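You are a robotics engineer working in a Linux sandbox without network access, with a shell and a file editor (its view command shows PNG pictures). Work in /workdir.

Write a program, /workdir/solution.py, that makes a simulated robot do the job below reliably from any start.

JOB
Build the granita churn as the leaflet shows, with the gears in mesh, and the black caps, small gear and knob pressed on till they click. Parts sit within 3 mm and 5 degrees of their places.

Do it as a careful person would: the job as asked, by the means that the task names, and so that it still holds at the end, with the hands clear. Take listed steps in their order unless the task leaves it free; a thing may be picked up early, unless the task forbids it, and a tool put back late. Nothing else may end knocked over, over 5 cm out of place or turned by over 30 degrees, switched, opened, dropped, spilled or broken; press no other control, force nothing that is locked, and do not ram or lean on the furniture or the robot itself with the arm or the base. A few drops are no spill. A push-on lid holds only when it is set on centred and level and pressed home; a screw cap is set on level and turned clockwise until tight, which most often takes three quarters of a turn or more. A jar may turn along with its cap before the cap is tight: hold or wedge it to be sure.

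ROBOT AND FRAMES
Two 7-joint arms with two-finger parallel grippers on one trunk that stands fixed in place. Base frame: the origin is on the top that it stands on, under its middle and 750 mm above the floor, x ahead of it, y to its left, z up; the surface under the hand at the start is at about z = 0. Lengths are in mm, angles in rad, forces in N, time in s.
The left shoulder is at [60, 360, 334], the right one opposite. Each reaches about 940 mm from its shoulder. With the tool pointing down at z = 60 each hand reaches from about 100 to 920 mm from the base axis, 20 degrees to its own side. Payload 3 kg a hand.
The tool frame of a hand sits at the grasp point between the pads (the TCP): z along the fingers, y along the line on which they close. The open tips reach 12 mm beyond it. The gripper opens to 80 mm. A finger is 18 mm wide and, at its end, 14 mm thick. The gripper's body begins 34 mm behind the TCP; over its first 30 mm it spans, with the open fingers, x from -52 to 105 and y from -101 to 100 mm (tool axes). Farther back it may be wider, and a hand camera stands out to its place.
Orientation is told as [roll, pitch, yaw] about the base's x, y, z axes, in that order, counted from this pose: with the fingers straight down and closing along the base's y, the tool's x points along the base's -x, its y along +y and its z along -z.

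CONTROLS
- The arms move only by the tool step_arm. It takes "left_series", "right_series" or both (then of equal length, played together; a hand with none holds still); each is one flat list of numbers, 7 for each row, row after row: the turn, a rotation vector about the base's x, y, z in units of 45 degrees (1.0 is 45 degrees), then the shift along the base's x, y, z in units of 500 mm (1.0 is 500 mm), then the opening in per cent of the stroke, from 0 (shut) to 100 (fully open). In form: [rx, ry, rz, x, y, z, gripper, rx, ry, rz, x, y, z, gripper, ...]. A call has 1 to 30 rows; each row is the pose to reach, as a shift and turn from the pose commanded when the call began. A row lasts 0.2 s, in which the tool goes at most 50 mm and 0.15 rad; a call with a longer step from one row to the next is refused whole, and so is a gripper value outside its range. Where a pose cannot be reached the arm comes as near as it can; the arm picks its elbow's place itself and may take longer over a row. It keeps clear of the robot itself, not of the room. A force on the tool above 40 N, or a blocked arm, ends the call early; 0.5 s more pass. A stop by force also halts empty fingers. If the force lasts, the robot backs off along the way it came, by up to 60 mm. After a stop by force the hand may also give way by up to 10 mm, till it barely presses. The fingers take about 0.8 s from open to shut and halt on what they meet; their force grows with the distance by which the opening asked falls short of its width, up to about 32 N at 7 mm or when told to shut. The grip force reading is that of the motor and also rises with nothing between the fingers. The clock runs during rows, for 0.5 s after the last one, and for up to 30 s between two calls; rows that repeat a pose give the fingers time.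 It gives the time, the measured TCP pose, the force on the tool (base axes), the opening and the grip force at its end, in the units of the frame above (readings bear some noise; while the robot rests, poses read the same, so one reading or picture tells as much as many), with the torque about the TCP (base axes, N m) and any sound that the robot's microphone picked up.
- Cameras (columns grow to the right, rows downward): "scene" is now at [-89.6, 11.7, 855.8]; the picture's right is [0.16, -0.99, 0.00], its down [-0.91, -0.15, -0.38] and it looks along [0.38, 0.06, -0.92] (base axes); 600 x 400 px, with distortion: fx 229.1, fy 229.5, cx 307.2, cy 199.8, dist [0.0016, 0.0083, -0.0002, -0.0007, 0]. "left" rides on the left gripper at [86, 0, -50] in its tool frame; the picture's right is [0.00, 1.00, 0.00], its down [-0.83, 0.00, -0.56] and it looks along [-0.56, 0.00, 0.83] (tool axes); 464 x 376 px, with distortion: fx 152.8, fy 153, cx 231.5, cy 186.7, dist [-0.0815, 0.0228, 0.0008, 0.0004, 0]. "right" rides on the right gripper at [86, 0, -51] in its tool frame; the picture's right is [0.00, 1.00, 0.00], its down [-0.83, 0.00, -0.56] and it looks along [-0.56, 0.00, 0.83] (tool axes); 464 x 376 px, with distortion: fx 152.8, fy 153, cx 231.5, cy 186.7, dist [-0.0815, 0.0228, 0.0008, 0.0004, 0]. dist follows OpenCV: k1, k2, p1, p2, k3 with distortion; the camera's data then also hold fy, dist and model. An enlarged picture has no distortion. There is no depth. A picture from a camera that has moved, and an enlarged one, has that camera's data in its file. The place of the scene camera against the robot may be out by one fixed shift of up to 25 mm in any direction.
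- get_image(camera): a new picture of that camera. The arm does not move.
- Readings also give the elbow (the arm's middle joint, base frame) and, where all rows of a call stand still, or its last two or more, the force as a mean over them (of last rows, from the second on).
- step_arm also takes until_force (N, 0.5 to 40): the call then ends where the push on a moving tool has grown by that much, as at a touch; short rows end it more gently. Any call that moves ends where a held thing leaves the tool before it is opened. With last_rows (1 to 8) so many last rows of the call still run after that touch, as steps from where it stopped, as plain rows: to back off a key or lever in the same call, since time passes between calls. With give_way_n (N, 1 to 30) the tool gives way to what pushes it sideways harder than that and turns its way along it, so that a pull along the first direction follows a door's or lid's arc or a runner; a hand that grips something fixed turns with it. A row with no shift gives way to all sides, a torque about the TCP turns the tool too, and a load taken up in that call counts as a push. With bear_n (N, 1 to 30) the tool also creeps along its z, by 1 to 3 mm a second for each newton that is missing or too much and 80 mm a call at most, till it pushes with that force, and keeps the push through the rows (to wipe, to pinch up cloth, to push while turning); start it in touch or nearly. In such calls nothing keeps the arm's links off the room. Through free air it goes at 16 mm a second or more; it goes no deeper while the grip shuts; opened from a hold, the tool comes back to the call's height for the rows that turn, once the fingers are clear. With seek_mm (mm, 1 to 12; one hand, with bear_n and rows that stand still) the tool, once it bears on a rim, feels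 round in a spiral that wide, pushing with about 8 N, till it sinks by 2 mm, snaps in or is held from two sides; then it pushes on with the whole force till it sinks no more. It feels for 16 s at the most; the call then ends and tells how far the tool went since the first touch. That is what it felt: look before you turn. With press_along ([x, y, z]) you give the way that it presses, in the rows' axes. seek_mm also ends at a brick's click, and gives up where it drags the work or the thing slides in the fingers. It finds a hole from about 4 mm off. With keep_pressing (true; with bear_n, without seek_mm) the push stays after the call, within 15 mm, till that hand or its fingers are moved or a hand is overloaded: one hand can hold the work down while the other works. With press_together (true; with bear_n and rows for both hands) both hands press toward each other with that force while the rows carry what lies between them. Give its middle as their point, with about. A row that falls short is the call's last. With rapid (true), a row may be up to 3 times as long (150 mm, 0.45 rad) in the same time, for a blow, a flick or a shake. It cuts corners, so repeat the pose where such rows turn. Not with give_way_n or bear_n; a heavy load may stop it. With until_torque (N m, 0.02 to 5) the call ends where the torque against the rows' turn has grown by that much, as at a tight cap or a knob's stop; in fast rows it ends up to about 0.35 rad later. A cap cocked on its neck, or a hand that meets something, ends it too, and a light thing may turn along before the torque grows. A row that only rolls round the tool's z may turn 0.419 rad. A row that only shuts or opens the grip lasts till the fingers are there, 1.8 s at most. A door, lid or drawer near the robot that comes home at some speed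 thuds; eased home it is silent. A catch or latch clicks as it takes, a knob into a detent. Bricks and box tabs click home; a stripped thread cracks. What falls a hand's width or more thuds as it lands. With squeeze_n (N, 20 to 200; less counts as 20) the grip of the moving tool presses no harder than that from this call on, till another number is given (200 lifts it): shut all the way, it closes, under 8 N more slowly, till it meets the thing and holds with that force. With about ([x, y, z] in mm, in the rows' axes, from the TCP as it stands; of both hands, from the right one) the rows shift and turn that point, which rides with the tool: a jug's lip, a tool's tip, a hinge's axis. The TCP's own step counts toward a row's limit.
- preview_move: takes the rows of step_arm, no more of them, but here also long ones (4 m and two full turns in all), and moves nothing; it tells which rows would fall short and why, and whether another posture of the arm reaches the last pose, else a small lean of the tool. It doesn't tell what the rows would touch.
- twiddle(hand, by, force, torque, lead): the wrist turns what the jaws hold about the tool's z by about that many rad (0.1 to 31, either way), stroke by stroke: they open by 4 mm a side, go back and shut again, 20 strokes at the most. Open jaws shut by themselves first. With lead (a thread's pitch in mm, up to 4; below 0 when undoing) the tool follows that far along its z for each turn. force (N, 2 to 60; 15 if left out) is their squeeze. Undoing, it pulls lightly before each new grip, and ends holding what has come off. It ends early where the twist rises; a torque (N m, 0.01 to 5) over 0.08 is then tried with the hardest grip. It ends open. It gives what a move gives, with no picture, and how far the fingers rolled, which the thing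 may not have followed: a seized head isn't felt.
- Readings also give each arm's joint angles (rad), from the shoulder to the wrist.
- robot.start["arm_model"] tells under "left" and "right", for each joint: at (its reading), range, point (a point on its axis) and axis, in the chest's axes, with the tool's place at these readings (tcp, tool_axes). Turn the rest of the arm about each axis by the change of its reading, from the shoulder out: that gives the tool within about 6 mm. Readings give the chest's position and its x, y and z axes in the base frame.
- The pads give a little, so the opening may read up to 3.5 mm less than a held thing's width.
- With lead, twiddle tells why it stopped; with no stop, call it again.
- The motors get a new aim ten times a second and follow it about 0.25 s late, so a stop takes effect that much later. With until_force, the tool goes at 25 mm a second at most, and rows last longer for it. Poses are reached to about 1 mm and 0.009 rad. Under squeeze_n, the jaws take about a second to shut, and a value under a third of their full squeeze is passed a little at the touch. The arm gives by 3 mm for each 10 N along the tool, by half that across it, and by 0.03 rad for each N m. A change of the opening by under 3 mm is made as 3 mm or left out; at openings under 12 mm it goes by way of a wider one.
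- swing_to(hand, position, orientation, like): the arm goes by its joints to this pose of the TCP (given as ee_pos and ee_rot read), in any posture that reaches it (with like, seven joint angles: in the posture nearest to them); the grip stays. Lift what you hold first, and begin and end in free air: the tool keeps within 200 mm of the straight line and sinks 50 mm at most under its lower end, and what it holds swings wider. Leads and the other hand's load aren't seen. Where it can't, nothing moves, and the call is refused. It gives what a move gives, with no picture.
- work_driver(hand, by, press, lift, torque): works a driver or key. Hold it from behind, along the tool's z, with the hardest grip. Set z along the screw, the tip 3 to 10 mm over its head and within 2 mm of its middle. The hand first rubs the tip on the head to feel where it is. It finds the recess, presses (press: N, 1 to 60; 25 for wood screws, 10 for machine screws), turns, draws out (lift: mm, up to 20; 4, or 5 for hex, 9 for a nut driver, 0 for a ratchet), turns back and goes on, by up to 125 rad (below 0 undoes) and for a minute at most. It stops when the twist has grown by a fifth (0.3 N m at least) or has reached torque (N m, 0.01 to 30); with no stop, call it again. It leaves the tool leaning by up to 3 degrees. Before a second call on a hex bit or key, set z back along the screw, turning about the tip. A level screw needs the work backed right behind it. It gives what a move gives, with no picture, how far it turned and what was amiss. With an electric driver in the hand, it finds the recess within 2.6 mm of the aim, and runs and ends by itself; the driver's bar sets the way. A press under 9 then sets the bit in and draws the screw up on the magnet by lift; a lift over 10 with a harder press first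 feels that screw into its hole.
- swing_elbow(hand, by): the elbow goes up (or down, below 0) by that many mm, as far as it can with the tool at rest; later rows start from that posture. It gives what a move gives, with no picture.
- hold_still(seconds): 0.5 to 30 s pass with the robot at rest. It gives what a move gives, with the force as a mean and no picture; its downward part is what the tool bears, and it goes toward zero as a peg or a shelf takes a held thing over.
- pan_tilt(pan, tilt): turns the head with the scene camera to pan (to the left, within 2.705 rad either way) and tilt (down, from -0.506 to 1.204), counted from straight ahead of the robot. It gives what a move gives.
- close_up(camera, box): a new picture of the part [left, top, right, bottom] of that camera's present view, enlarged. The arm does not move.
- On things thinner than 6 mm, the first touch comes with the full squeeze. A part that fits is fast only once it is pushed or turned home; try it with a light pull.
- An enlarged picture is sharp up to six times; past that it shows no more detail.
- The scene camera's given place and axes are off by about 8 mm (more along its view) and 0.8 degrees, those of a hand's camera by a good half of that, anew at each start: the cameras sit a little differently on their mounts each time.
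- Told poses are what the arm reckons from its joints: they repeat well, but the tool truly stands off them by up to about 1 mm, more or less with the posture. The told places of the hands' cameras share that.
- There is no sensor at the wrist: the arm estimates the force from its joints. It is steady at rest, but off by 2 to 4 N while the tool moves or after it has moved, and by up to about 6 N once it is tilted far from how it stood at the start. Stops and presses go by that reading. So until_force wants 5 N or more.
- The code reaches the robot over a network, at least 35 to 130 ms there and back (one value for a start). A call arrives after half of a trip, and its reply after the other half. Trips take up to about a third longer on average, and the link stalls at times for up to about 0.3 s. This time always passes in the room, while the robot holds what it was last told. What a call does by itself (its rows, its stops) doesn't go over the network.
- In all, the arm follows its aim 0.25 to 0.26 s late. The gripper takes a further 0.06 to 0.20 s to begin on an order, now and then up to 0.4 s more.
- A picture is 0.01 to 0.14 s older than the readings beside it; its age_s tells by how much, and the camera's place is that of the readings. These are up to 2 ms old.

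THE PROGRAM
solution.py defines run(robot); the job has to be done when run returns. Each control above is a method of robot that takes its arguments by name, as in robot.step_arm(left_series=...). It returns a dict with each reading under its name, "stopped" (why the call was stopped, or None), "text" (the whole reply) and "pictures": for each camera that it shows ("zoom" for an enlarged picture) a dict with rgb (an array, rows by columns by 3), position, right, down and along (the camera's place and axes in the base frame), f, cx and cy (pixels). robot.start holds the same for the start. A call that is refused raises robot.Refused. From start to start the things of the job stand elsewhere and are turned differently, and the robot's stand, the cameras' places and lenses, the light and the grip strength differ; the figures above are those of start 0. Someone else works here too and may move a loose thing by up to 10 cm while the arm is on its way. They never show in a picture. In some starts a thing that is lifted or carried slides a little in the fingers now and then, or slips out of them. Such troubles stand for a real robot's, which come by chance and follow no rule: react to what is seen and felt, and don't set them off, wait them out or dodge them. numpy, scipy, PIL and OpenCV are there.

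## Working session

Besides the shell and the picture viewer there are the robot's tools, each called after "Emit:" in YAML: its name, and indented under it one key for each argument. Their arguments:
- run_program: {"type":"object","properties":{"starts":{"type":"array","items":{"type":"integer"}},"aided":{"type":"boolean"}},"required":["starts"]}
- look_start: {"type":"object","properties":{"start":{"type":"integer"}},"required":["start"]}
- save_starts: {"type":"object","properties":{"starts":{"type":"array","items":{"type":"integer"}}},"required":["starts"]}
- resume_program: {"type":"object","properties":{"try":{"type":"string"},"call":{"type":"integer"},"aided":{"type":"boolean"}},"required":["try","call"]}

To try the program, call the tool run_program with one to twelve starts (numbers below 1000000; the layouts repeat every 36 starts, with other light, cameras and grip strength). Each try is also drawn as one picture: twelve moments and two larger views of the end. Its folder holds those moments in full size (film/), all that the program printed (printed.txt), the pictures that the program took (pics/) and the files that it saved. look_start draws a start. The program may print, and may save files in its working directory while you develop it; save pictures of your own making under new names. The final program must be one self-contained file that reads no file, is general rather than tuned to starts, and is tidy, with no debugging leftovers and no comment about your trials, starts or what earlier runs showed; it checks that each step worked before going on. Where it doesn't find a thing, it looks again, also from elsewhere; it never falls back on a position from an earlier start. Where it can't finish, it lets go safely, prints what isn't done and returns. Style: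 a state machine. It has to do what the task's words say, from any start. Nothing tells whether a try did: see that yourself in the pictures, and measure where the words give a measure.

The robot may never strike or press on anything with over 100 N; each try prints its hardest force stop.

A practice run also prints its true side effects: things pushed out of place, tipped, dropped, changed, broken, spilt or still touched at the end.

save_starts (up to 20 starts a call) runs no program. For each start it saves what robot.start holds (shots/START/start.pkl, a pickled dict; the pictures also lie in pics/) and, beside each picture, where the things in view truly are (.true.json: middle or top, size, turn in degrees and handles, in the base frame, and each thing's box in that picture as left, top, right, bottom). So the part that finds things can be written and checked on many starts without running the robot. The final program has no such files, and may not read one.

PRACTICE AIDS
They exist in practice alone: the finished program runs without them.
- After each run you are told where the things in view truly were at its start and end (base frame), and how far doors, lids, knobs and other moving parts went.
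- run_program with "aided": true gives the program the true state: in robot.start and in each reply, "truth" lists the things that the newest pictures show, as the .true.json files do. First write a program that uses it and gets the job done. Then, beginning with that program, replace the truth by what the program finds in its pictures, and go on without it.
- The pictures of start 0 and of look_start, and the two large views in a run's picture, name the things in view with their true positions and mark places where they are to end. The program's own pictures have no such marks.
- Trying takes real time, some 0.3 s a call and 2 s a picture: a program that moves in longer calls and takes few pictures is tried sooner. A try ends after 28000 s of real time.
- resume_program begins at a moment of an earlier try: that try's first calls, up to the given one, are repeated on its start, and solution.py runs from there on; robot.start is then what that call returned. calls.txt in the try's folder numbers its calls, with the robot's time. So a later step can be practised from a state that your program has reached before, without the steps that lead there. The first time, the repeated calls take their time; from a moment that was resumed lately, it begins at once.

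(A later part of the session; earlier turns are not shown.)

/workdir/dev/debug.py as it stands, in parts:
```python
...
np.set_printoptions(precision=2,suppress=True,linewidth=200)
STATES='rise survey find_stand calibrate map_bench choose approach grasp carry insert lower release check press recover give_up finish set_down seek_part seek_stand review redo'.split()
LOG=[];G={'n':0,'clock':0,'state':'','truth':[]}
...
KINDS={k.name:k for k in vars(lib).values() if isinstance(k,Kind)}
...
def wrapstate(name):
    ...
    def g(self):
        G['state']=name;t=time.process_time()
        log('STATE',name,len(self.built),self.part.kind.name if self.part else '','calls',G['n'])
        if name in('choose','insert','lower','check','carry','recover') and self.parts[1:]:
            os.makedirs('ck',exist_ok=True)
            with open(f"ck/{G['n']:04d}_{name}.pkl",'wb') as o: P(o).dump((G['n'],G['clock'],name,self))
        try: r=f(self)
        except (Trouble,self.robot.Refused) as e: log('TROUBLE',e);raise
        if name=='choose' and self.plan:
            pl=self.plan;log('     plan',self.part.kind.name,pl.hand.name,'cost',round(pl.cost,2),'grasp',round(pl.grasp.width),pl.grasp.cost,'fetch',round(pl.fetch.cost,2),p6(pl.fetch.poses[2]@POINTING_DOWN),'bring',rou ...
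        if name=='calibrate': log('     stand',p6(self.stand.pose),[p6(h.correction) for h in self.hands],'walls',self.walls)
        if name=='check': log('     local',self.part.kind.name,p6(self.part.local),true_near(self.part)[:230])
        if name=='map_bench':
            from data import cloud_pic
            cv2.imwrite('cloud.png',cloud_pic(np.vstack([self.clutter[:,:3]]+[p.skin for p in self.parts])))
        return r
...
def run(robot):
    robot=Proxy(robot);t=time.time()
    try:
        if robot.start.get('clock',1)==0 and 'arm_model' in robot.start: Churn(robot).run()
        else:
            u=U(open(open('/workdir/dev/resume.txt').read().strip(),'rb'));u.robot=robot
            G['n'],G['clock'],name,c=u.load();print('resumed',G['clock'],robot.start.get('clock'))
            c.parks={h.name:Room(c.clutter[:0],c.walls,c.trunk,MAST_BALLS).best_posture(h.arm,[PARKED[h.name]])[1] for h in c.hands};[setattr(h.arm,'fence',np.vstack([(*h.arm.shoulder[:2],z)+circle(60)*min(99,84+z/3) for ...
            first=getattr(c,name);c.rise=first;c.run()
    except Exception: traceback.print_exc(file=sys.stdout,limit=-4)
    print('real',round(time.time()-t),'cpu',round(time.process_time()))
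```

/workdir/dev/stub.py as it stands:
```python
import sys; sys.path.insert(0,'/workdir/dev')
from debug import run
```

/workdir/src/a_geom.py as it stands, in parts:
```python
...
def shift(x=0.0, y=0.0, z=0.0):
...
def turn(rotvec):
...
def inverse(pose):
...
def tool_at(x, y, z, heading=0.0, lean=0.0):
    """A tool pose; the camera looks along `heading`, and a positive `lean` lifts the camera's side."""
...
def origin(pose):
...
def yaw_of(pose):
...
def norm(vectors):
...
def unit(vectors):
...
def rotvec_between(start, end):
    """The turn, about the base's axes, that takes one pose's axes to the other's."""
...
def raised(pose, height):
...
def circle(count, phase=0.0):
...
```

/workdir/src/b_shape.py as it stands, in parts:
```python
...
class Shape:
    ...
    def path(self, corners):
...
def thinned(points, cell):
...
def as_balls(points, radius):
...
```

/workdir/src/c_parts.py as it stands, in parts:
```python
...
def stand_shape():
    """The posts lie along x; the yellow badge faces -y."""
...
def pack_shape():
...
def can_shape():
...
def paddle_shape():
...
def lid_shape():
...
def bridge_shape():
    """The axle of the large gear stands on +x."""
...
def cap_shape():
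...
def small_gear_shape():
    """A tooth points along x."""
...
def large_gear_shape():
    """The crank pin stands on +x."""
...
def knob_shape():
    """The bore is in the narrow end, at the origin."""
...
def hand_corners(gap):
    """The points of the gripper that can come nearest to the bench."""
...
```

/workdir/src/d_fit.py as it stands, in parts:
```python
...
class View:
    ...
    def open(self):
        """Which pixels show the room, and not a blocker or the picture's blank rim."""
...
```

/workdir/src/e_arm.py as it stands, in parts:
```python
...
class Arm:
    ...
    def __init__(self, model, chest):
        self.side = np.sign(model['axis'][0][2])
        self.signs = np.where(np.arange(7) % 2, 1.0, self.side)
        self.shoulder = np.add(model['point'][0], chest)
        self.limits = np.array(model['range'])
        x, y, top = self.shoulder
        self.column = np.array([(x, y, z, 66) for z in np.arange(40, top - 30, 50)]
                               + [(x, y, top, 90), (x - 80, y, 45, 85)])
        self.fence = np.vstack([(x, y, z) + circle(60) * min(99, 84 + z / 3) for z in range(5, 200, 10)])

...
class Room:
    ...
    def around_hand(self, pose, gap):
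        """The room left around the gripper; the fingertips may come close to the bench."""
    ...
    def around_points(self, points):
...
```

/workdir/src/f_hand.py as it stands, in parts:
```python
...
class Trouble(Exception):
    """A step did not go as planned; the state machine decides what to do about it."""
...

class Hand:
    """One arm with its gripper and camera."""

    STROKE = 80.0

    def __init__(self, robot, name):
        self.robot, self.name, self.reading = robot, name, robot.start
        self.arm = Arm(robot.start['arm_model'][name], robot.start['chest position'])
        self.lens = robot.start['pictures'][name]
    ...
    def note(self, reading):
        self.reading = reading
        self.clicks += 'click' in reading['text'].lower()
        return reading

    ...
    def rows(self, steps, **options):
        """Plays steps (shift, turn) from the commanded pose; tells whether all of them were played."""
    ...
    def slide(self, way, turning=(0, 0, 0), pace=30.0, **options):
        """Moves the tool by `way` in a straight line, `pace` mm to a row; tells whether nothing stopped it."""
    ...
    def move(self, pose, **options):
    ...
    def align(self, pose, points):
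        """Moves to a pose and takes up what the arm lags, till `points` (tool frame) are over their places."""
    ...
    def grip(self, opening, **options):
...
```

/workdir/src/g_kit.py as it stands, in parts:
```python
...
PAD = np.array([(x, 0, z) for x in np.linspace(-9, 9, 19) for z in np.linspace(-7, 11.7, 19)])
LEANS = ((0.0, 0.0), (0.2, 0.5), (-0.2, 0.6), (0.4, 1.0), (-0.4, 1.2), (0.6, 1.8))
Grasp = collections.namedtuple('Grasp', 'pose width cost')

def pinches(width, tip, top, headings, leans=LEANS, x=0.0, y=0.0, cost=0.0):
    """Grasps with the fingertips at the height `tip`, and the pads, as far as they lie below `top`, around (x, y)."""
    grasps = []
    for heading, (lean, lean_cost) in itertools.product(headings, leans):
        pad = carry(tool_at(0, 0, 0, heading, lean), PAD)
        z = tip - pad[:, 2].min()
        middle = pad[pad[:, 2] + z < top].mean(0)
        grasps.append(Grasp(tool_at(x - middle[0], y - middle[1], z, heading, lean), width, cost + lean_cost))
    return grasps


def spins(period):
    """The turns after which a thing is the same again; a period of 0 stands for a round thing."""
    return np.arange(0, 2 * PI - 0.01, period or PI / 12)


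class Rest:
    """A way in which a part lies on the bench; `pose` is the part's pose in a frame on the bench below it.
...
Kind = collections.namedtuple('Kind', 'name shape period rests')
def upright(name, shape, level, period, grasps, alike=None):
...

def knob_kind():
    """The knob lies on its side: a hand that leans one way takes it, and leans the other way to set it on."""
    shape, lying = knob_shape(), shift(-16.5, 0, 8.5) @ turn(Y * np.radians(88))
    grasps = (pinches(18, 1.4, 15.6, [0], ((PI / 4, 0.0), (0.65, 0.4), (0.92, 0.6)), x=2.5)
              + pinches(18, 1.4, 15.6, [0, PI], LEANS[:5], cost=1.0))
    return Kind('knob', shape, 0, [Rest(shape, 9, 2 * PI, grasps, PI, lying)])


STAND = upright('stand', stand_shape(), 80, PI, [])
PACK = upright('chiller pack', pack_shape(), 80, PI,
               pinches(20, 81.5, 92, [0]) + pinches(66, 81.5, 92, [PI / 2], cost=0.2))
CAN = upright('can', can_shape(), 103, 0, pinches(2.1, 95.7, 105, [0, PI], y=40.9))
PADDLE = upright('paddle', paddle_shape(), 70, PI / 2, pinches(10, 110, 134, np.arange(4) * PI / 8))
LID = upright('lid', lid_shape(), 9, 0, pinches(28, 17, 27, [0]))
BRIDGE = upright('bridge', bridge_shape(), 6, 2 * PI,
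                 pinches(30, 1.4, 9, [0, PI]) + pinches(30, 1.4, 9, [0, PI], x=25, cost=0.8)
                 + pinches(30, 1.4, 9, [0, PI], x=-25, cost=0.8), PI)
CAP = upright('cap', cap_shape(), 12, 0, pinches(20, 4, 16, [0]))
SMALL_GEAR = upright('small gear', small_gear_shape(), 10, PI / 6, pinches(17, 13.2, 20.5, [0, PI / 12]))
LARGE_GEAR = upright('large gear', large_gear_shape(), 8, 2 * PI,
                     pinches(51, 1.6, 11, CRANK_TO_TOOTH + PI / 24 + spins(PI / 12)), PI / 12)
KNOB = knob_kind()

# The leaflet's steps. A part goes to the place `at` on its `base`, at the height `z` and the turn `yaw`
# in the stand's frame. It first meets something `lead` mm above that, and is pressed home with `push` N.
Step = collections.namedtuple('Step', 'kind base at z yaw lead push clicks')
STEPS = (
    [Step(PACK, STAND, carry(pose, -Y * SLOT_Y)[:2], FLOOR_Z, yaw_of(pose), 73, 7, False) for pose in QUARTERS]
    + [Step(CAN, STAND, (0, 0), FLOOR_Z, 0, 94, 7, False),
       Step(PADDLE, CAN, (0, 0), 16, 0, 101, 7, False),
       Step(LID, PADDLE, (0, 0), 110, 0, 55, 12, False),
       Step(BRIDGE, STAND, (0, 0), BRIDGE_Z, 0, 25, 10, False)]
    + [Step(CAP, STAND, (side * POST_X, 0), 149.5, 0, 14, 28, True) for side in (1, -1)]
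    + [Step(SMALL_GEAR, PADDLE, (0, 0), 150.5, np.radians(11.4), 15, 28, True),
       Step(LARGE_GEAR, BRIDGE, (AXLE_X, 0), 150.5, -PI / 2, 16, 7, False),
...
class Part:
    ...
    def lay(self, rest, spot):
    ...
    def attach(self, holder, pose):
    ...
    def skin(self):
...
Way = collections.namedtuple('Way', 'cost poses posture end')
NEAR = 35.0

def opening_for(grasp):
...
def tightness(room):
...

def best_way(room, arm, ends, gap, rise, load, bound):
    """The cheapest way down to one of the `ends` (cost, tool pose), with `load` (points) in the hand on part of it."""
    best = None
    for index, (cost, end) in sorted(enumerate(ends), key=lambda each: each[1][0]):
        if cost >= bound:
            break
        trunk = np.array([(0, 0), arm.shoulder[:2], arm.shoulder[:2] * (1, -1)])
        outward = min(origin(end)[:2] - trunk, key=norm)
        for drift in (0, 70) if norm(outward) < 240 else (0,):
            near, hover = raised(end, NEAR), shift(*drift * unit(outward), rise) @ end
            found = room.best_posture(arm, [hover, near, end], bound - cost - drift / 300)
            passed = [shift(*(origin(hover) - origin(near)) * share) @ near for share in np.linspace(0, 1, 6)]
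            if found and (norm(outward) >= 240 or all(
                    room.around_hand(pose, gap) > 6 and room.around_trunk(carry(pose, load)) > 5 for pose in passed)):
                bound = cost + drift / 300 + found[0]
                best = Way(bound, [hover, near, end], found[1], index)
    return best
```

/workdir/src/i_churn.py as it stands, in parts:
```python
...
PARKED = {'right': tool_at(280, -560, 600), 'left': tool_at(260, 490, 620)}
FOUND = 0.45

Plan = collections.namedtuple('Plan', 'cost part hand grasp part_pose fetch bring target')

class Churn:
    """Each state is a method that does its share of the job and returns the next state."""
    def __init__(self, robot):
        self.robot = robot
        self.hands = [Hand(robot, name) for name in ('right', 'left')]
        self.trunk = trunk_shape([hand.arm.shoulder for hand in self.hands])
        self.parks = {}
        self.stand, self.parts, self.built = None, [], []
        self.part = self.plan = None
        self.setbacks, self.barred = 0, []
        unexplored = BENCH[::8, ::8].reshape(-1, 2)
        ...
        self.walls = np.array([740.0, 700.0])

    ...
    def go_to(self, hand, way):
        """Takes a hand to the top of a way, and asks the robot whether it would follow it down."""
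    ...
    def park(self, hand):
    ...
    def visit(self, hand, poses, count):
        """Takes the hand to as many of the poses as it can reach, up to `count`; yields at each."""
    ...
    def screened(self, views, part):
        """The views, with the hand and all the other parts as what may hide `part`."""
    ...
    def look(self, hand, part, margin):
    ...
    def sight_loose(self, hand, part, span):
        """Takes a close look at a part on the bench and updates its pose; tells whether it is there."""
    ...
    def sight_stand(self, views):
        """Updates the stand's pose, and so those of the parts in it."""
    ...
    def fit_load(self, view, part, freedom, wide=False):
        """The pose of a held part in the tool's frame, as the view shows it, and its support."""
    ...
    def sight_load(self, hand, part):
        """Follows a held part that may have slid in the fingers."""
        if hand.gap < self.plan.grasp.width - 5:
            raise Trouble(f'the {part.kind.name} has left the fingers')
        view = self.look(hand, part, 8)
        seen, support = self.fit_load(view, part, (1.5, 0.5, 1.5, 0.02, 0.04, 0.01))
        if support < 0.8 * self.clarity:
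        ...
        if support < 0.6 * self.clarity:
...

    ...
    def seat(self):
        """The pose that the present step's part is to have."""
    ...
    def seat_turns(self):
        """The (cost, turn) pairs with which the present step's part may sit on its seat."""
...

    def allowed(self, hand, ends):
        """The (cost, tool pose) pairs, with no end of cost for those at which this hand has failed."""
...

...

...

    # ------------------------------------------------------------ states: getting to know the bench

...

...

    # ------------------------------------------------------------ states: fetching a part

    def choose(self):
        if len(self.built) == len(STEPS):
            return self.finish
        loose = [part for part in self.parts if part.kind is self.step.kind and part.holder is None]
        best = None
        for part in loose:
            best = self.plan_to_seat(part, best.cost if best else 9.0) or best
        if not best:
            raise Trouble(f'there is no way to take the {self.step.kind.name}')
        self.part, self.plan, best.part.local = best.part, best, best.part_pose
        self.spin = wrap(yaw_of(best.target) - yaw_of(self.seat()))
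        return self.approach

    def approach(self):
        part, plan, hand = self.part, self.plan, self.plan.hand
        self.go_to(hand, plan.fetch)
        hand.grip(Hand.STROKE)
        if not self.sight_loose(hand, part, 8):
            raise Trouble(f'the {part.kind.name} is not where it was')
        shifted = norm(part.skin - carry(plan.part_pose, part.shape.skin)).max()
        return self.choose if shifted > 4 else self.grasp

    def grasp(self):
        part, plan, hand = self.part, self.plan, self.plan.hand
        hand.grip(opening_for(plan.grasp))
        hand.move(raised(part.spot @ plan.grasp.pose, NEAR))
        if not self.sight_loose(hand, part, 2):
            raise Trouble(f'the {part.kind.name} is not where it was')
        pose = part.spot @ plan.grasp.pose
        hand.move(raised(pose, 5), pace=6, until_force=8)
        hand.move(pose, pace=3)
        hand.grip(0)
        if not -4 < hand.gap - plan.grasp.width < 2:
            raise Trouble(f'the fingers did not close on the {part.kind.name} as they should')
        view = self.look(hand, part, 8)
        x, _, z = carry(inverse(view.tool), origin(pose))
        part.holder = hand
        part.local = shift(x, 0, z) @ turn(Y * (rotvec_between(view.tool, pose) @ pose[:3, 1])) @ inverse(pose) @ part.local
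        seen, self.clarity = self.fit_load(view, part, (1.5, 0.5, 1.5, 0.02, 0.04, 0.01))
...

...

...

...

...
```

Emit:
resume_program:
  try: "runs/018_start0"
  call: 430
  aided: true

```text
start 0: the program ran to its end; ended at 527 s after 20 calls; force stops 0; side effects: gc lock0 is still touched; picture: runs/020_start0/film.png
truly, at the start (base frame, mm): churn stand middle [391.0, 16.0, 82.0], turned -91.0 degrees; chiller pack middle [246.0, 17.0, 47.0], turned -96.0 degrees; chiller pack middle [402.0, 329.0, 47.0], turned 159.0 degrees; chiller pack middle [260.0, 122.0, 47.0], turned -88.0 degrees; chiller pack middle [153.0, 188.0, 47.0], turned 117.0 degrees; freezing can middle [433.0, 212.0, 53.0], turned 134.0 degrees; churn paddle middle [455.0, -192.0, 75.0], turned -15.0 degrees; can lid middle [204.0, 337.0, 14.0], turned 14.0 degrees; gear bridge middle [147.0, 20.0, 13.0], turned -114.0 degrees; large gear middle [233.0, -217.0, 13.0], turned -87.0 degrees; locking cap middle [221.0, -106.0, 9.0], turned -68.0 degrees; locking cap middle [55.0, -239.0, 9.0], turned -131.0 degrees; small gear middle [351.0, -253.0, 11.0], turned 113.0 degrees; crank knob middle [276.0, -315.0, 9.0], turned -19.0 degrees; leaflet middle [621.0, 86.0, 133.0], turned -89.0 degrees; granita pot middle [280.0, -565.0, 28.0], turned -90.0 degrees
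truly, at the end (base frame, mm): churn stand middle [391.0, 16.0, 82.0], turned -91.0 degrees; chiller pack middle [392.0, 73.0, 59.0], turned -1.0 degrees; chiller pack middle [391.0, -40.0, 59.0], turned -1.0 degrees; chiller pack middle [336.0, 16.0, 59.0], turned -91.0 degrees; chiller pack middle [448.0, 16.0, 59.0], turned 89.0 degrees; freezing can middle [391.0, 16.0, 65.0], turned 178.0 degrees; churn paddle middle [391.0, 16.0, 91.0], turned 180.0 degrees; can lid middle [390.0, 16.0, 124.0], turned 28.0 degrees; gear bridge middle [392.0, 17.0, 153.0], turned -91.0 degrees; large gear middle [233.0, -217.0, 13.0], turned -87.0 degrees; locking cap middle [391.0, -69.0, 159.0], turned -114.0 degrees; locking cap middle [55.0, -239.0, 9.0], turned -131.0 degrees; small gear middle [351.0, -253.0, 11.0], turned 113.0 degrees; crank knob middle [276.0, -315.0, 9.0], turned -19.0 degrees; leaflet middle [621.0, 86.0, 133.0], turned -89.0 degrees
5.5 [ 0.7 -0.5  1. ] 18.6 None
4.4 [ 0.5 -0.5  1.3] 18.6 None
3.1 [ 0.7 -0.6  1.5] 18.6 None
2.2 [ 0.5 -1.1  1.3] 18.6 None
2.0 [ 0.5 -1.1  2.6] 18.6 None
2.0 [ 0.7 -1.4  3.3] 18.6 None
1.9 [ 0.  -0.5  5.8] 18.6 None
1.8 [-0.7  0.3  7.9] 18.6 None
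1.8 [-0.7 -1.2  9.6] 18.6 None
0.8 [-1.8 -0.4 10.4] 18.6 snap
0.8 [-2.2  2.2 12.7] 18.6 None
0.8 [-3.1  3.6 15.5] 18.6 None
0.7 [-5.9  4.3 17.9] 18.6 None
0.7 [-6.8  5.4 20.2] 18.6 None
0.6 [-4.9  6.2 22.1] 18.6 None
0.4 [-7.5  6.7 24.2] 18.6 None
-0.0 [-5.7  7.6 25.5] 18.6 None
-0.1 [-4.8  5.5 24.9] 18.6 None
   locking cap [391.0, -69.0, 159.0] -114.0 0 [150.0, 168.0]
   locking cap [55.0, -239.0, 9.0] -131.0 0 [0.0, 18.0]
```

```bash
cd /workdir && cp dev/stub.py solution.py
python - <<'E'
p='src/e_arm.py';s=open(p).read()
s=s.replace("circle(60) * min(99, 84 + z / 3) for z in range(5, 200, 10)])","circle(90) * min(104, 88 + z / 3) for z in range(5, 200, 8)])")
open(p,'w').write(s)
p='dev/debug.py';s=open(p).read()
s=s.replace("circle(60)*min(99,84+z/3) for z in range(5,200,10)","circle(90)*min(104,88+z/3) for z in range(5,200,8)")
s=s.replace("STATES='rise","STATES='route push_home rise")
open(p,'w').write(s)
p='src/f_hand.py';s=open(p).read()
s=s.replace("self.clicks += 'click' in reading['text'].lower()","self.clicks += any(word in str(reading.get('heard')) for word in ('snap', 'click'))")
open(p,'w').write(s)
p='src/g_kit.py';s=open(p).read()
a=s.index("def pinches(");b=s.index("def spins(")
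s=s[:a]+'''def pinches(width, tip, top, headings, leans=LEANS, x=0.0, y=0.0, cost=0.0, beyond=0.0):
    """Grasps with the fingertips at the height `tip`, and the pads, as far as they lie below `top`, around (x, y).

    That point lies `beyond` mm farther out toward the tips of a leaning hand.
    """
    grasps = []
    for heading, (lean, lean_cost) in itertools.product(headings, leans):
        pose = tool_at(0, 0, 0, heading, lean)
        pad = carry(pose, PAD)
        z = max(tip - pad[:, 2].min(), 3 - carry(pose, hand_corners(0)[8:])[:, 2].min())
        touching = pad[pad[:, 2] + z < top]
        if len(touching) > 12:
            middle = touching.mean(0) + beyond * unit(pose[:3, 2] * (1, 1, 0))
            grasps.append(Grasp(shift(x - middle[0], y - middle[1], z) @ pose, width, cost + lean_cost))
    return grasps


def reaches(width, tip, top, headings):
    """Grasps with the hand leaning far over, for things that lie close to the robot."""
    leans = ((-0.55, 2.0), (0.8, 2.2), (0.92, 2.6), (-0.62, 2.8), (1.0, 3.0))
    return [grasp for beyond in (0, 3) for grasp in pinches(width, tip, top, headings, leans, cost=beyond / 3, beyond=beyond)]


'''+s[b:]
a=s.index("def knob_kind");b=s.index("# The leaflet's steps")
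s=s[:a]+'''def knob_kind():
    """The knob lies on its side: a hand that leans one way takes it, and leans the other way to set it on."""
    shape, lying = knob_shape(), shift(-16.5, 0, 8.5) @ turn(Y * np.radians(88))
    grasps = (pinches(18, 1.4, 15.6, [0], ((PI / 4, 0.0), (0.65, 0.4), (0.92, 0.6)), x=2.5)
              + pinches(18, 1.4, 15.6, [0, PI], LEANS[:5], cost=1.0)
              + pinches(33, 1.4, 15.6, [PI / 2, -PI / 2], LEANS[:5], cost=1.8)
              + reaches(18, 1.4, 13, [0, PI]) + reaches(33, 1.4, 13, [PI / 2, -PI / 2]))
    return Kind('knob', shape, 0, [Rest(shape, 9, 2 * PI, grasps, PI, lying)])


STAND = upright('stand', stand_shape(), 80, PI, [])
PACK = upright('chiller pack', pack_shape(), 80, PI,
               pinches(20, 81.5, 92, [0]) + pinches(66, 81.5, 92, [PI / 2], cost=0.2)
               + [grasp for x in (20, -20) for grasp in pinches(20, 81.5, 92, [0], x=x, cost=1.2)]
               + reaches(20, 80, 92, [0]) + reaches(66, 80, 92, [PI / 2]))
CAN = upright('can', can_shape(), 103, 0, pinches(3.6, 95.7, 105, [0, PI], y=40.6))
PADDLE = upright('paddle', paddle_shape(), 70, PI / 2, pinches(10, 110, 134, np.arange(4) * PI / 8))
LID = upright('lid', lid_shape(), 9, 0, pinches(27, 17, 27, [0]) + reaches(27, 15, 27, [0]))
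BRIDGE = upright('bridge', bridge_shape(), 6, 2 * PI,
                 pinches(30, 1.4, 9, [0, PI]) + [grasp for x in (20, -20, -50) for grasp in pinches(
                     30, 1.4, 9, [0, PI], x=x, cost=abs(x) / 20)], PI)
CAP = upright('cap', cap_shape(), 12, 0, pinches(19, 4, 16, [0]) + reaches(19, 3, 16, [0]))
SMALL_GEAR = upright('small gear', small_gear_shape(), 10, PI / 6,
                     pinches(16.5, 13.2, 20.5, [0, PI / 12]) + reaches(16.5, 13, 20.5, [0, PI / 12]))
BETWEEN_TEETH = CRANK_TO_TOOTH + PI / 24 + spins(PI / 12)
LARGE_GEAR = upright('large gear', large_gear_shape(), 8, 2 * PI,
                     pinches(50.5, 1.6, 11, BETWEEN_TEETH) + reaches(50.5, 1.6, 11, BETWEEN_TEETH), PI / 12)
KNOB = knob_kind()

'''+s[b:]
s=s.replace("149.5, 0, 14, 28, True","150, 0, 14, 22, True").replace("15, 28, True","15, 22, True").replace("14, 28, True","14, 22, True")
open(p,'w').write(s)

p='src/i_churn.py';s=open(p).read()
a=s.index("    def allowed(");b=s.index("    # ------------------------------------------------------------ states: getting to know")
s=s[:a]+'''    def seats(self):
        return [(cost, self.seat() @ turn(Z * yaw)) for cost, yaw in self.seat_turns()]

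    def free_spots(self, part):
        """Places on the bench, with much room around them, at which a part may be put down."""
        grid = np.array([(x, y, 30) for x in range(240, 500, 15) for y in range(-420, 300, 15)], float)
        room = np.minimum(self.room(self.hands[0], without=part).around_points(grid) - part.rest.radius, 90)
        room[norm(grid[:, :2] - origin(part.pose)[:2]) < 30] -= 50
        room -= norm(grid[:, :2] - (330, origin(self.stand.pose)[1])) / 20
        spots = []
        while len(spots) < 4 and room.max() > 5:
            spots.append(shift(*grid[room.argmax(), :2]))
            room[norm(grid - grid[room.argmax()]) < 70] = 0
        return spots

    def stopovers(self, part):
        """The (cost, pose) pairs in which a part may be put down so that it can then be built in."""
        rest, kept, targets = part.kind.rests[0], (part.rest, part.holder, part.local), []
        for spot in self.free_spots(part):
            for yaw in np.arange(0, rest.period - 0.01, PI / 4) if rest.alike > 1 else [0.0]:
                part.lay(rest, spot @ turn(Z * yaw))
                onward = self.best_plan(part, self.seats(), 6.0)
                if onward:
                    turns = spins(rest.period if rest.alike > 1 else 0)
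                    targets += [(onward.cost / 3, part.spot @ turn(Z * each) @ rest.pose) for each in turns]
            if len(targets) > 8:
                break
        part.rest, part.holder, part.local = kept
        return targets

    def allowed(self, hand, ends):
        """The (cost, tool pose) pairs, with no end of cost for those at which this hand has failed."""
        barred = [pose for name, pose in self.barred if name == hand.name]
        return [(np.inf if any(norm(origin(end) - origin(pose)) < 6 and norm(rotvec_between(end, pose)) < 0.12
                               for pose in barred) else cost, end) for cost, end in ends]

    def best_plan(self, part, targets, bound):
        """The cheapest way to take a part from the bench to one of the `targets` (cost, pose)."""
        rooms = {hand: self.room(hand, without=part) for hand in self.hands if hand.aimed}
        room, best = next(iter(rooms.values())), None
        poses = [part.spot @ turn(Z * yaw) @ part.rest.pose for yaw in spins(part.rest.period)]
        for grasp in part.rest.grasps:
            if grasp.cost + 0.3 >= bound:
                break
            gap, hold = opening_for(grasp), inverse(part.rest.pose) @ grasp.pose
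            picks = priced(room, [(grasp.cost, pose) for pose in poses], hold, gap)
            if min(cost for cost, _ in picks) >= bound:
                continue
            places = priced(room, targets, hold, grasp.width + RELEASE)
            load = carry(inverse(hold), part.shape.skin[::8])
            for hand in rooms:
                change = 0.3 if self.plan and hand is not self.plan.hand else 0.0
                left = bound - change - min(cost for cost, _ in places)
                fetch = best_way(rooms[hand], hand.arm, self.allowed(hand, picks), gap, load, left)
                bring = fetch and best_way(rooms[hand], hand.arm, self.allowed(hand, places), gap, load,
                                           bound - change - fetch.cost, self.clear_height(targets))
                if bring:
                    bound = change + fetch.cost + bring.cost
                    best = Plan(bound, part, hand, grasp, poses[fetch.end], fetch, bring, targets[bring.end][1])
        return best

    @staticmethod
    def clear_height(targets):
        """How high over these targets a part is brought: over a seat, it is above the posts."""
        return 130 if on_bench(targets[0][1]) else max(70, 205 - targets[0][1][2, 3])

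    def adopt(self, plan):
        self.part, self.plan = plan.part, plan
        self.aim = inverse(self.seat()) @ plan.target

'''+s[b:]
a=s.index("    # ------------------------------------------------------------ states: fetching a part")
s=s[:a]+'''    # ------------------------------------------------------------ states: fetching a part

    def choose(self):
        """Picks the next part and a plan for it: straight to its seat if that is easy, else by way of a free spot."""
        if len(self.built) == len(STEPS):
            return self.finish
        loose = [part for part in self.parts if part.kind is self.step.kind and part.holder is None]
        if not loose:
            return self.seek
        best = None
        for part in loose:
            best = self.best_plan(part, self.seats(), best.cost if best else 9.0) or best
        for part in loose if not best or best.cost > 6.0 else []:
            targets = self.stopovers(part)
            best = targets and self.best_plan(part, targets, best.cost - 1.0 if best else 14.0) or best
        if not best:
            raise Trouble(f'there is no way to take the {self.step.kind.name}')
        self.adopt(best)
        best.part.local = best.part_pose
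        return self.approach

    def approach(self):
        part, plan, hand = self.part, self.plan, self.plan.hand
        self.go_to(hand, plan.fetch)
        hand.grip(Hand.STROKE)
        if not self.sight_loose(hand, part, 8):
            raise Lost(f'the {part.kind.name} is not where it was')
        shifted = norm(part.skin - carry(plan.part_pose, part.shape.skin)).max()
        return self.choose if shifted > 4 else self.grasp

    def grasp(self):
        part, plan, hand = self.part, self.plan, self.plan.hand
        hand.grip(opening_for(plan.grasp))
        self.retreat = plan.fetch.poses[:1]
        hand.move(raised(part.spot @ plan.grasp.pose, NEAR))
        self.retreat = plan.fetch.poses[1::-1]
        if not self.sight_loose(hand, part, 2):
            raise Lost(f'the {part.kind.name} is not where it was')
        pose = part.spot @ plan.grasp.pose
        hand.move(raised(pose, 5), pace=6, until_force=8)
        hand.move(pose, pace=3)
        hand.grip(0)
        if abs(hand.gap - plan.grasp.width) > 2.5:
            raise Lost(f'the fingers did not close on the {part.kind.name} as they should')
        view = self.look(hand, part, 8)
        x, _, z = carry(inverse(view.tool), origin(pose))
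        part.holder = hand
        part.local = shift(x, 0, z) @ turn(Y * (rotvec_between(view.tool, pose) @ pose[:3, 1])) @ inverse(pose) @ part.local
        seen, self.clarity = self.fit_load(view, part, IN_HAND)
        self.bias = inverse(seen) @ part.local
        hand.load = as_balls(thinned(carry(part.local, part.shape.skin), 20), 12.0)
        return self.carry

    def carry(self):
        part, plan, hand = self.part, self.plan, self.plan.hand
        self.back_off(hand)
        self.sight_load(hand, part)
        self.go_to(hand, plan.bring)
        self.retreat = plan.bring.poses[:1]
        return self.set_down if on_bench(plan.target) else self.insert

    def route(self):
        """Plans anew for a part that is in the hand: to its seat or, after repeated trouble, to a free spot."""
        part, plan, hand = self.part, self.plan, self.plan.hand
        room, load = self.room(hand), carry(part.local, part.shape.skin[::8])
        for offer in ([self.seats] if self.setbacks % 3 else []) + [lambda: self.stopovers(part)]:
            targets = offer()
            places = self.allowed(hand, priced(room, targets, inverse(part.local), plan.grasp.width + RELEASE))
            bring = targets and best_way(room, hand.arm, places, hand.gap, load, 9.0, self.clear_height(targets))
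            if bring:
                self.adopt(plan._replace(bring=bring, target=targets[bring.end][1]))
                return self.carry
        raise Trouble(f'there is nowhere to take the {part.kind.name}')

    def set_down(self):
        part, plan, hand = self.part, self.plan, self.plan.hand
        self.sight_load(hand, part)
        pose = plan.target @ inverse(part.local)
        hand.move(raised(pose, NEAR))
        hand.move(raised(pose, 5), pace=6, until_force=8)
        hand.slide(-Z * 9, pace=1.2, until_force=5)
        rest = part.kind.rests[0]
        part.lay(rest, plan.target @ inverse(rest.pose))
        self.let_go(hand)
        return self.choose

    def let_go(self, hand):
        hand.grip(self.plan.grasp.width + RELEASE)
        hand.load = np.zeros((0, 4))
        self.back_off(hand)

    def back_off(self, hand):
        """Takes the hand straight up, and from there back to where it came down from."""
        while self.retreat:
            pose = self.retreat[0]
            if pose[2, 3] > hand.pose[2, 3] + 5:
                hand.slide(Z * min(NEAR, pose[2, 3] - hand.pose[2, 3]), pace=12)
                hand.move(pose, pace=25)
            self.retreat = self.retreat[1:]

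    # ------------------------------------------------------------ states: building it in

    def height(self):
        return self.part.pose[2, 3] - self.seat()[2, 3]

    def insert(self):
        """Brings the part over its seat, looking at both on the way down."""
        part, step, hand = self.part, self.step, self.plan.hand
        for height in (step.lead + 14, step.lead + 2.5):
            self.sight_load(hand, part)
            self.sight_stand([self.look(hand, self.stand, 10)])
            over = raised(self.seat() @ self.aim, height) @ inverse(part.local)
            hand.align(over, carry(part.local, part.shape.skin[::10]))
        self.clicks = hand.clicks
        return self.lower

    def lower(self):
        """Lowers the part till it bears, and feels for the way on wherever it catches."""
        part, hand = self.part, self.plan.hand
        for _ in range(3):
            if hand.slide(-Z * 12, pace=1.5, until_force=7) and self.height() > 6:
                hand.slide(-Z * (self.height() - 3), pace=4, until_force=7)
            if self.height() < 4.5:
                return self.press
            hand.rows(np.zeros((3, 6)), bear_n=12, seek_mm=3, press_along=[0, 0, -1])
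        raise Trouble(f'the {part.kind.name} did not go in')

    def press(self):
        step, hand = self.step, self.plan.hand
        hand.slide(-Z * (self.height() + 3 + 0.4 * step.push), pace=1.2, until_force=step.push)
        return self.release

    def release(self):
        self.part.attach(self.stand, self.seat() @ self.aim)
        self.let_go(self.plan.hand)
        return self.check

    def check(self):
        part, hand = self.part, self.plan.hand
        hand.grip(Hand.STROKE)
        x, y, _ = origin(part.pose)
        heading = yaw_of(hand.pose @ POINTING_DOWN)
        poses = [tool_at(x, y, 260, heading + turned) for turned in (0, 1.2, -1.2, 2.4, -2.4)]
        views, closer = [], []
        for _ in self.visit(hand, poses, 2):
            views.append(self.look(hand, self.stand, 10))
            closer.append(self.look(hand, part, 12))
        self.sight_stand(views)
        freedom = (2, 2, 4, 0, 0, 0.05 * bool(part.kind.period))
        pose, support = fit(part.shape, part.pose, self.screened(closer, part), freedom)
        part.attach(self.stand, pose)
        self.built.append(part)
        self.setbacks = 0
        return self.choose

    # ------------------------------------------------------------ states: trouble and the end

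    def recover(self):
        """Gets the hand back into free air and decides where to take up the job again."""
        if not self.plan:
            return self.give_up
        part, hand = self.part, self.plan.hand
        if part.holder is hand and hand.gap > self.plan.grasp.width - 4:
            self.back_off(hand)
            return self.route
        self.let_go(hand)
        if isinstance(self.trouble, Lost) or part.holder is hand:
            return self.give_up
        return self.choose

    def seek(self):
        return self.give_up

    def give_up(self):
        print('Not done:', ', '.join(step.kind.name for step in STEPS[len(self.built):]))

    def finish(self):
        for hand in self.hands:
            self.park(hand)
        print('The churn is built.')


def run(robot):
    Churn(robot).run()
'''
s=s.replace("(1.5, 0.5, 1.5, 0.02, 0.04, 0.01))","IN_HAND)").replace("FOUND = 0.45\n","FOUND = 0.45\nIN_HAND = (1.5, 0.5, 1.5, 0.02, 0.04, 0.01)\n")
s=s.replace("self.setbacks, self.barred = 0, []","self.setbacks, self.barred, self.retreat = 0, [], []")
s=s.replace("raise Trouble(f'the {part.kind.name} has left","raise Lost(f'the {part.kind.name} has left")
open(p,'w').write(s)
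p='src/f_hand.py';s=open(p).read()
s=s.replace('''class Hand:''','''class Lost(Trouble):
    """A part is not where it should be."""


class Hand:''')
open(p,'w').write(s)
p='src/g_kit.py';s=open(p).read()
s=s.replace("NEAR = 35.0","NEAR, RELEASE = 35.0, 9.0")
s=s.replace('''def best_way(room, arm, ends, gap, rise, load, bound):''','''def on_bench(pose):
    return pose[2, 3] < FLOOR_Z - 2


def priced(room, targets, hold, gap):
    """The (cost, tool pose) pairs for holding a part at each of the `targets` (cost, pose)."""
    return [(cost + tightness(room.around_hand(pose @ hold, gap)), pose @ hold) for cost, pose in targets]


def best_way(room, arm, ends, gap, load, bound, rise=130.0):''')
s=s.replace("room.around_hand(pose, gap) > 6 and","room.around_hand(pose, gap) > 1.5 and")
open(p,'w').write(s)
p='dev/debug.py';s=open(p).read()
s=s.replace("            first=getattr(c,name);","            c.__dict__.setdefault('retreat',[])\n            first=getattr(c,name);")
s=s.replace("if name=='choose' and self.plan:","if name in('choose','route') and self.plan and r in(self.approach,self.carry):")
open(p,'w').write(s)
E
cat > /tmp/t.py <<'E'
import sys;sys.path.insert(0,'/workdir/dev')
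from off import *
c=load('/workdir/runs/018_start0/ck/0441_choose.pkl')
[setattr(h.arm,'fence',np.vstack([(*h.arm.shoulder[:2],z)+circle(90)*min(104,88+z/3) for z in range(5,200,8)])) for h in c.hands]
t=time.time();c.choose();print(open('log.txt').read()[-400:])
for k in KINDS.values(): print(k.name,len(k.rests[0].grasps))
E
python /tmp/t.py
```

```text
Traceback (most recent call last):
  File "/workdir/dev/debug.py", line 86, in g
    try: r=f(self)
           ~^^^^^^
  File "/workdir/src/i_churn.py", line 321, in choose
    raise Trouble(f'there is no way to take the {self.step.kind.name}')
lib.Trouble: there is no way to take the cap

During handling of the above exception, another exception occurred:

Traceback (most recent call last):
  File "/tmp/t.py", line 5, in <module>
    t=time.time();c.choose();print(open('log.txt').read()[-400:])
                  ~~~~~~~~^^
  File "/workdir/dev/debug.py", line 87, in g
    except (Trouble,self.robot.Refused) as e: log('TROUBLE',e);raise
                    ^^^^^^^^^^^^^^^^^^
AttributeError: 'NoneType' object has no attribute 'Refused'
```

```bash
cd /workdir && wc -l src/*.py dev/*.py && ls runs
```

```text
   101 src/a_geom.py
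   149 src/b_shape.py
   177 src/c_parts.py
   265 src/d_fit.py
   195 src/e_arm.py
   157 src/f_hand.py
   191 src/g_kit.py
   152 src/h_survey.py
   488 src/i_churn.py
    25 dev/data.py
   110 dev/debug.py
    13 dev/ex.py
    53 dev/k0.py
    16 dev/lay.py
    71 dev/lib.py
    14 dev/m2.py
     6 dev/m3.py
    55 dev/m_parts.py
    38 dev/m_stand.py
    14 dev/mont.py
     8 dev/off.py
    12 dev/show.py
     2 dev/stub.py
    24 dev/t_fk.py
    52 dev/x0.py
  2388 total
003_start0
004_start0
005_start0
006_start0
007_start0
007_start10
007_start2
007_start6
008_start0
009_start0
010_start0
011_start0
012_start0
013_start0
014_start0
015_start0
016_start0
017_start0
018_start0
019_start0
020_start0
```

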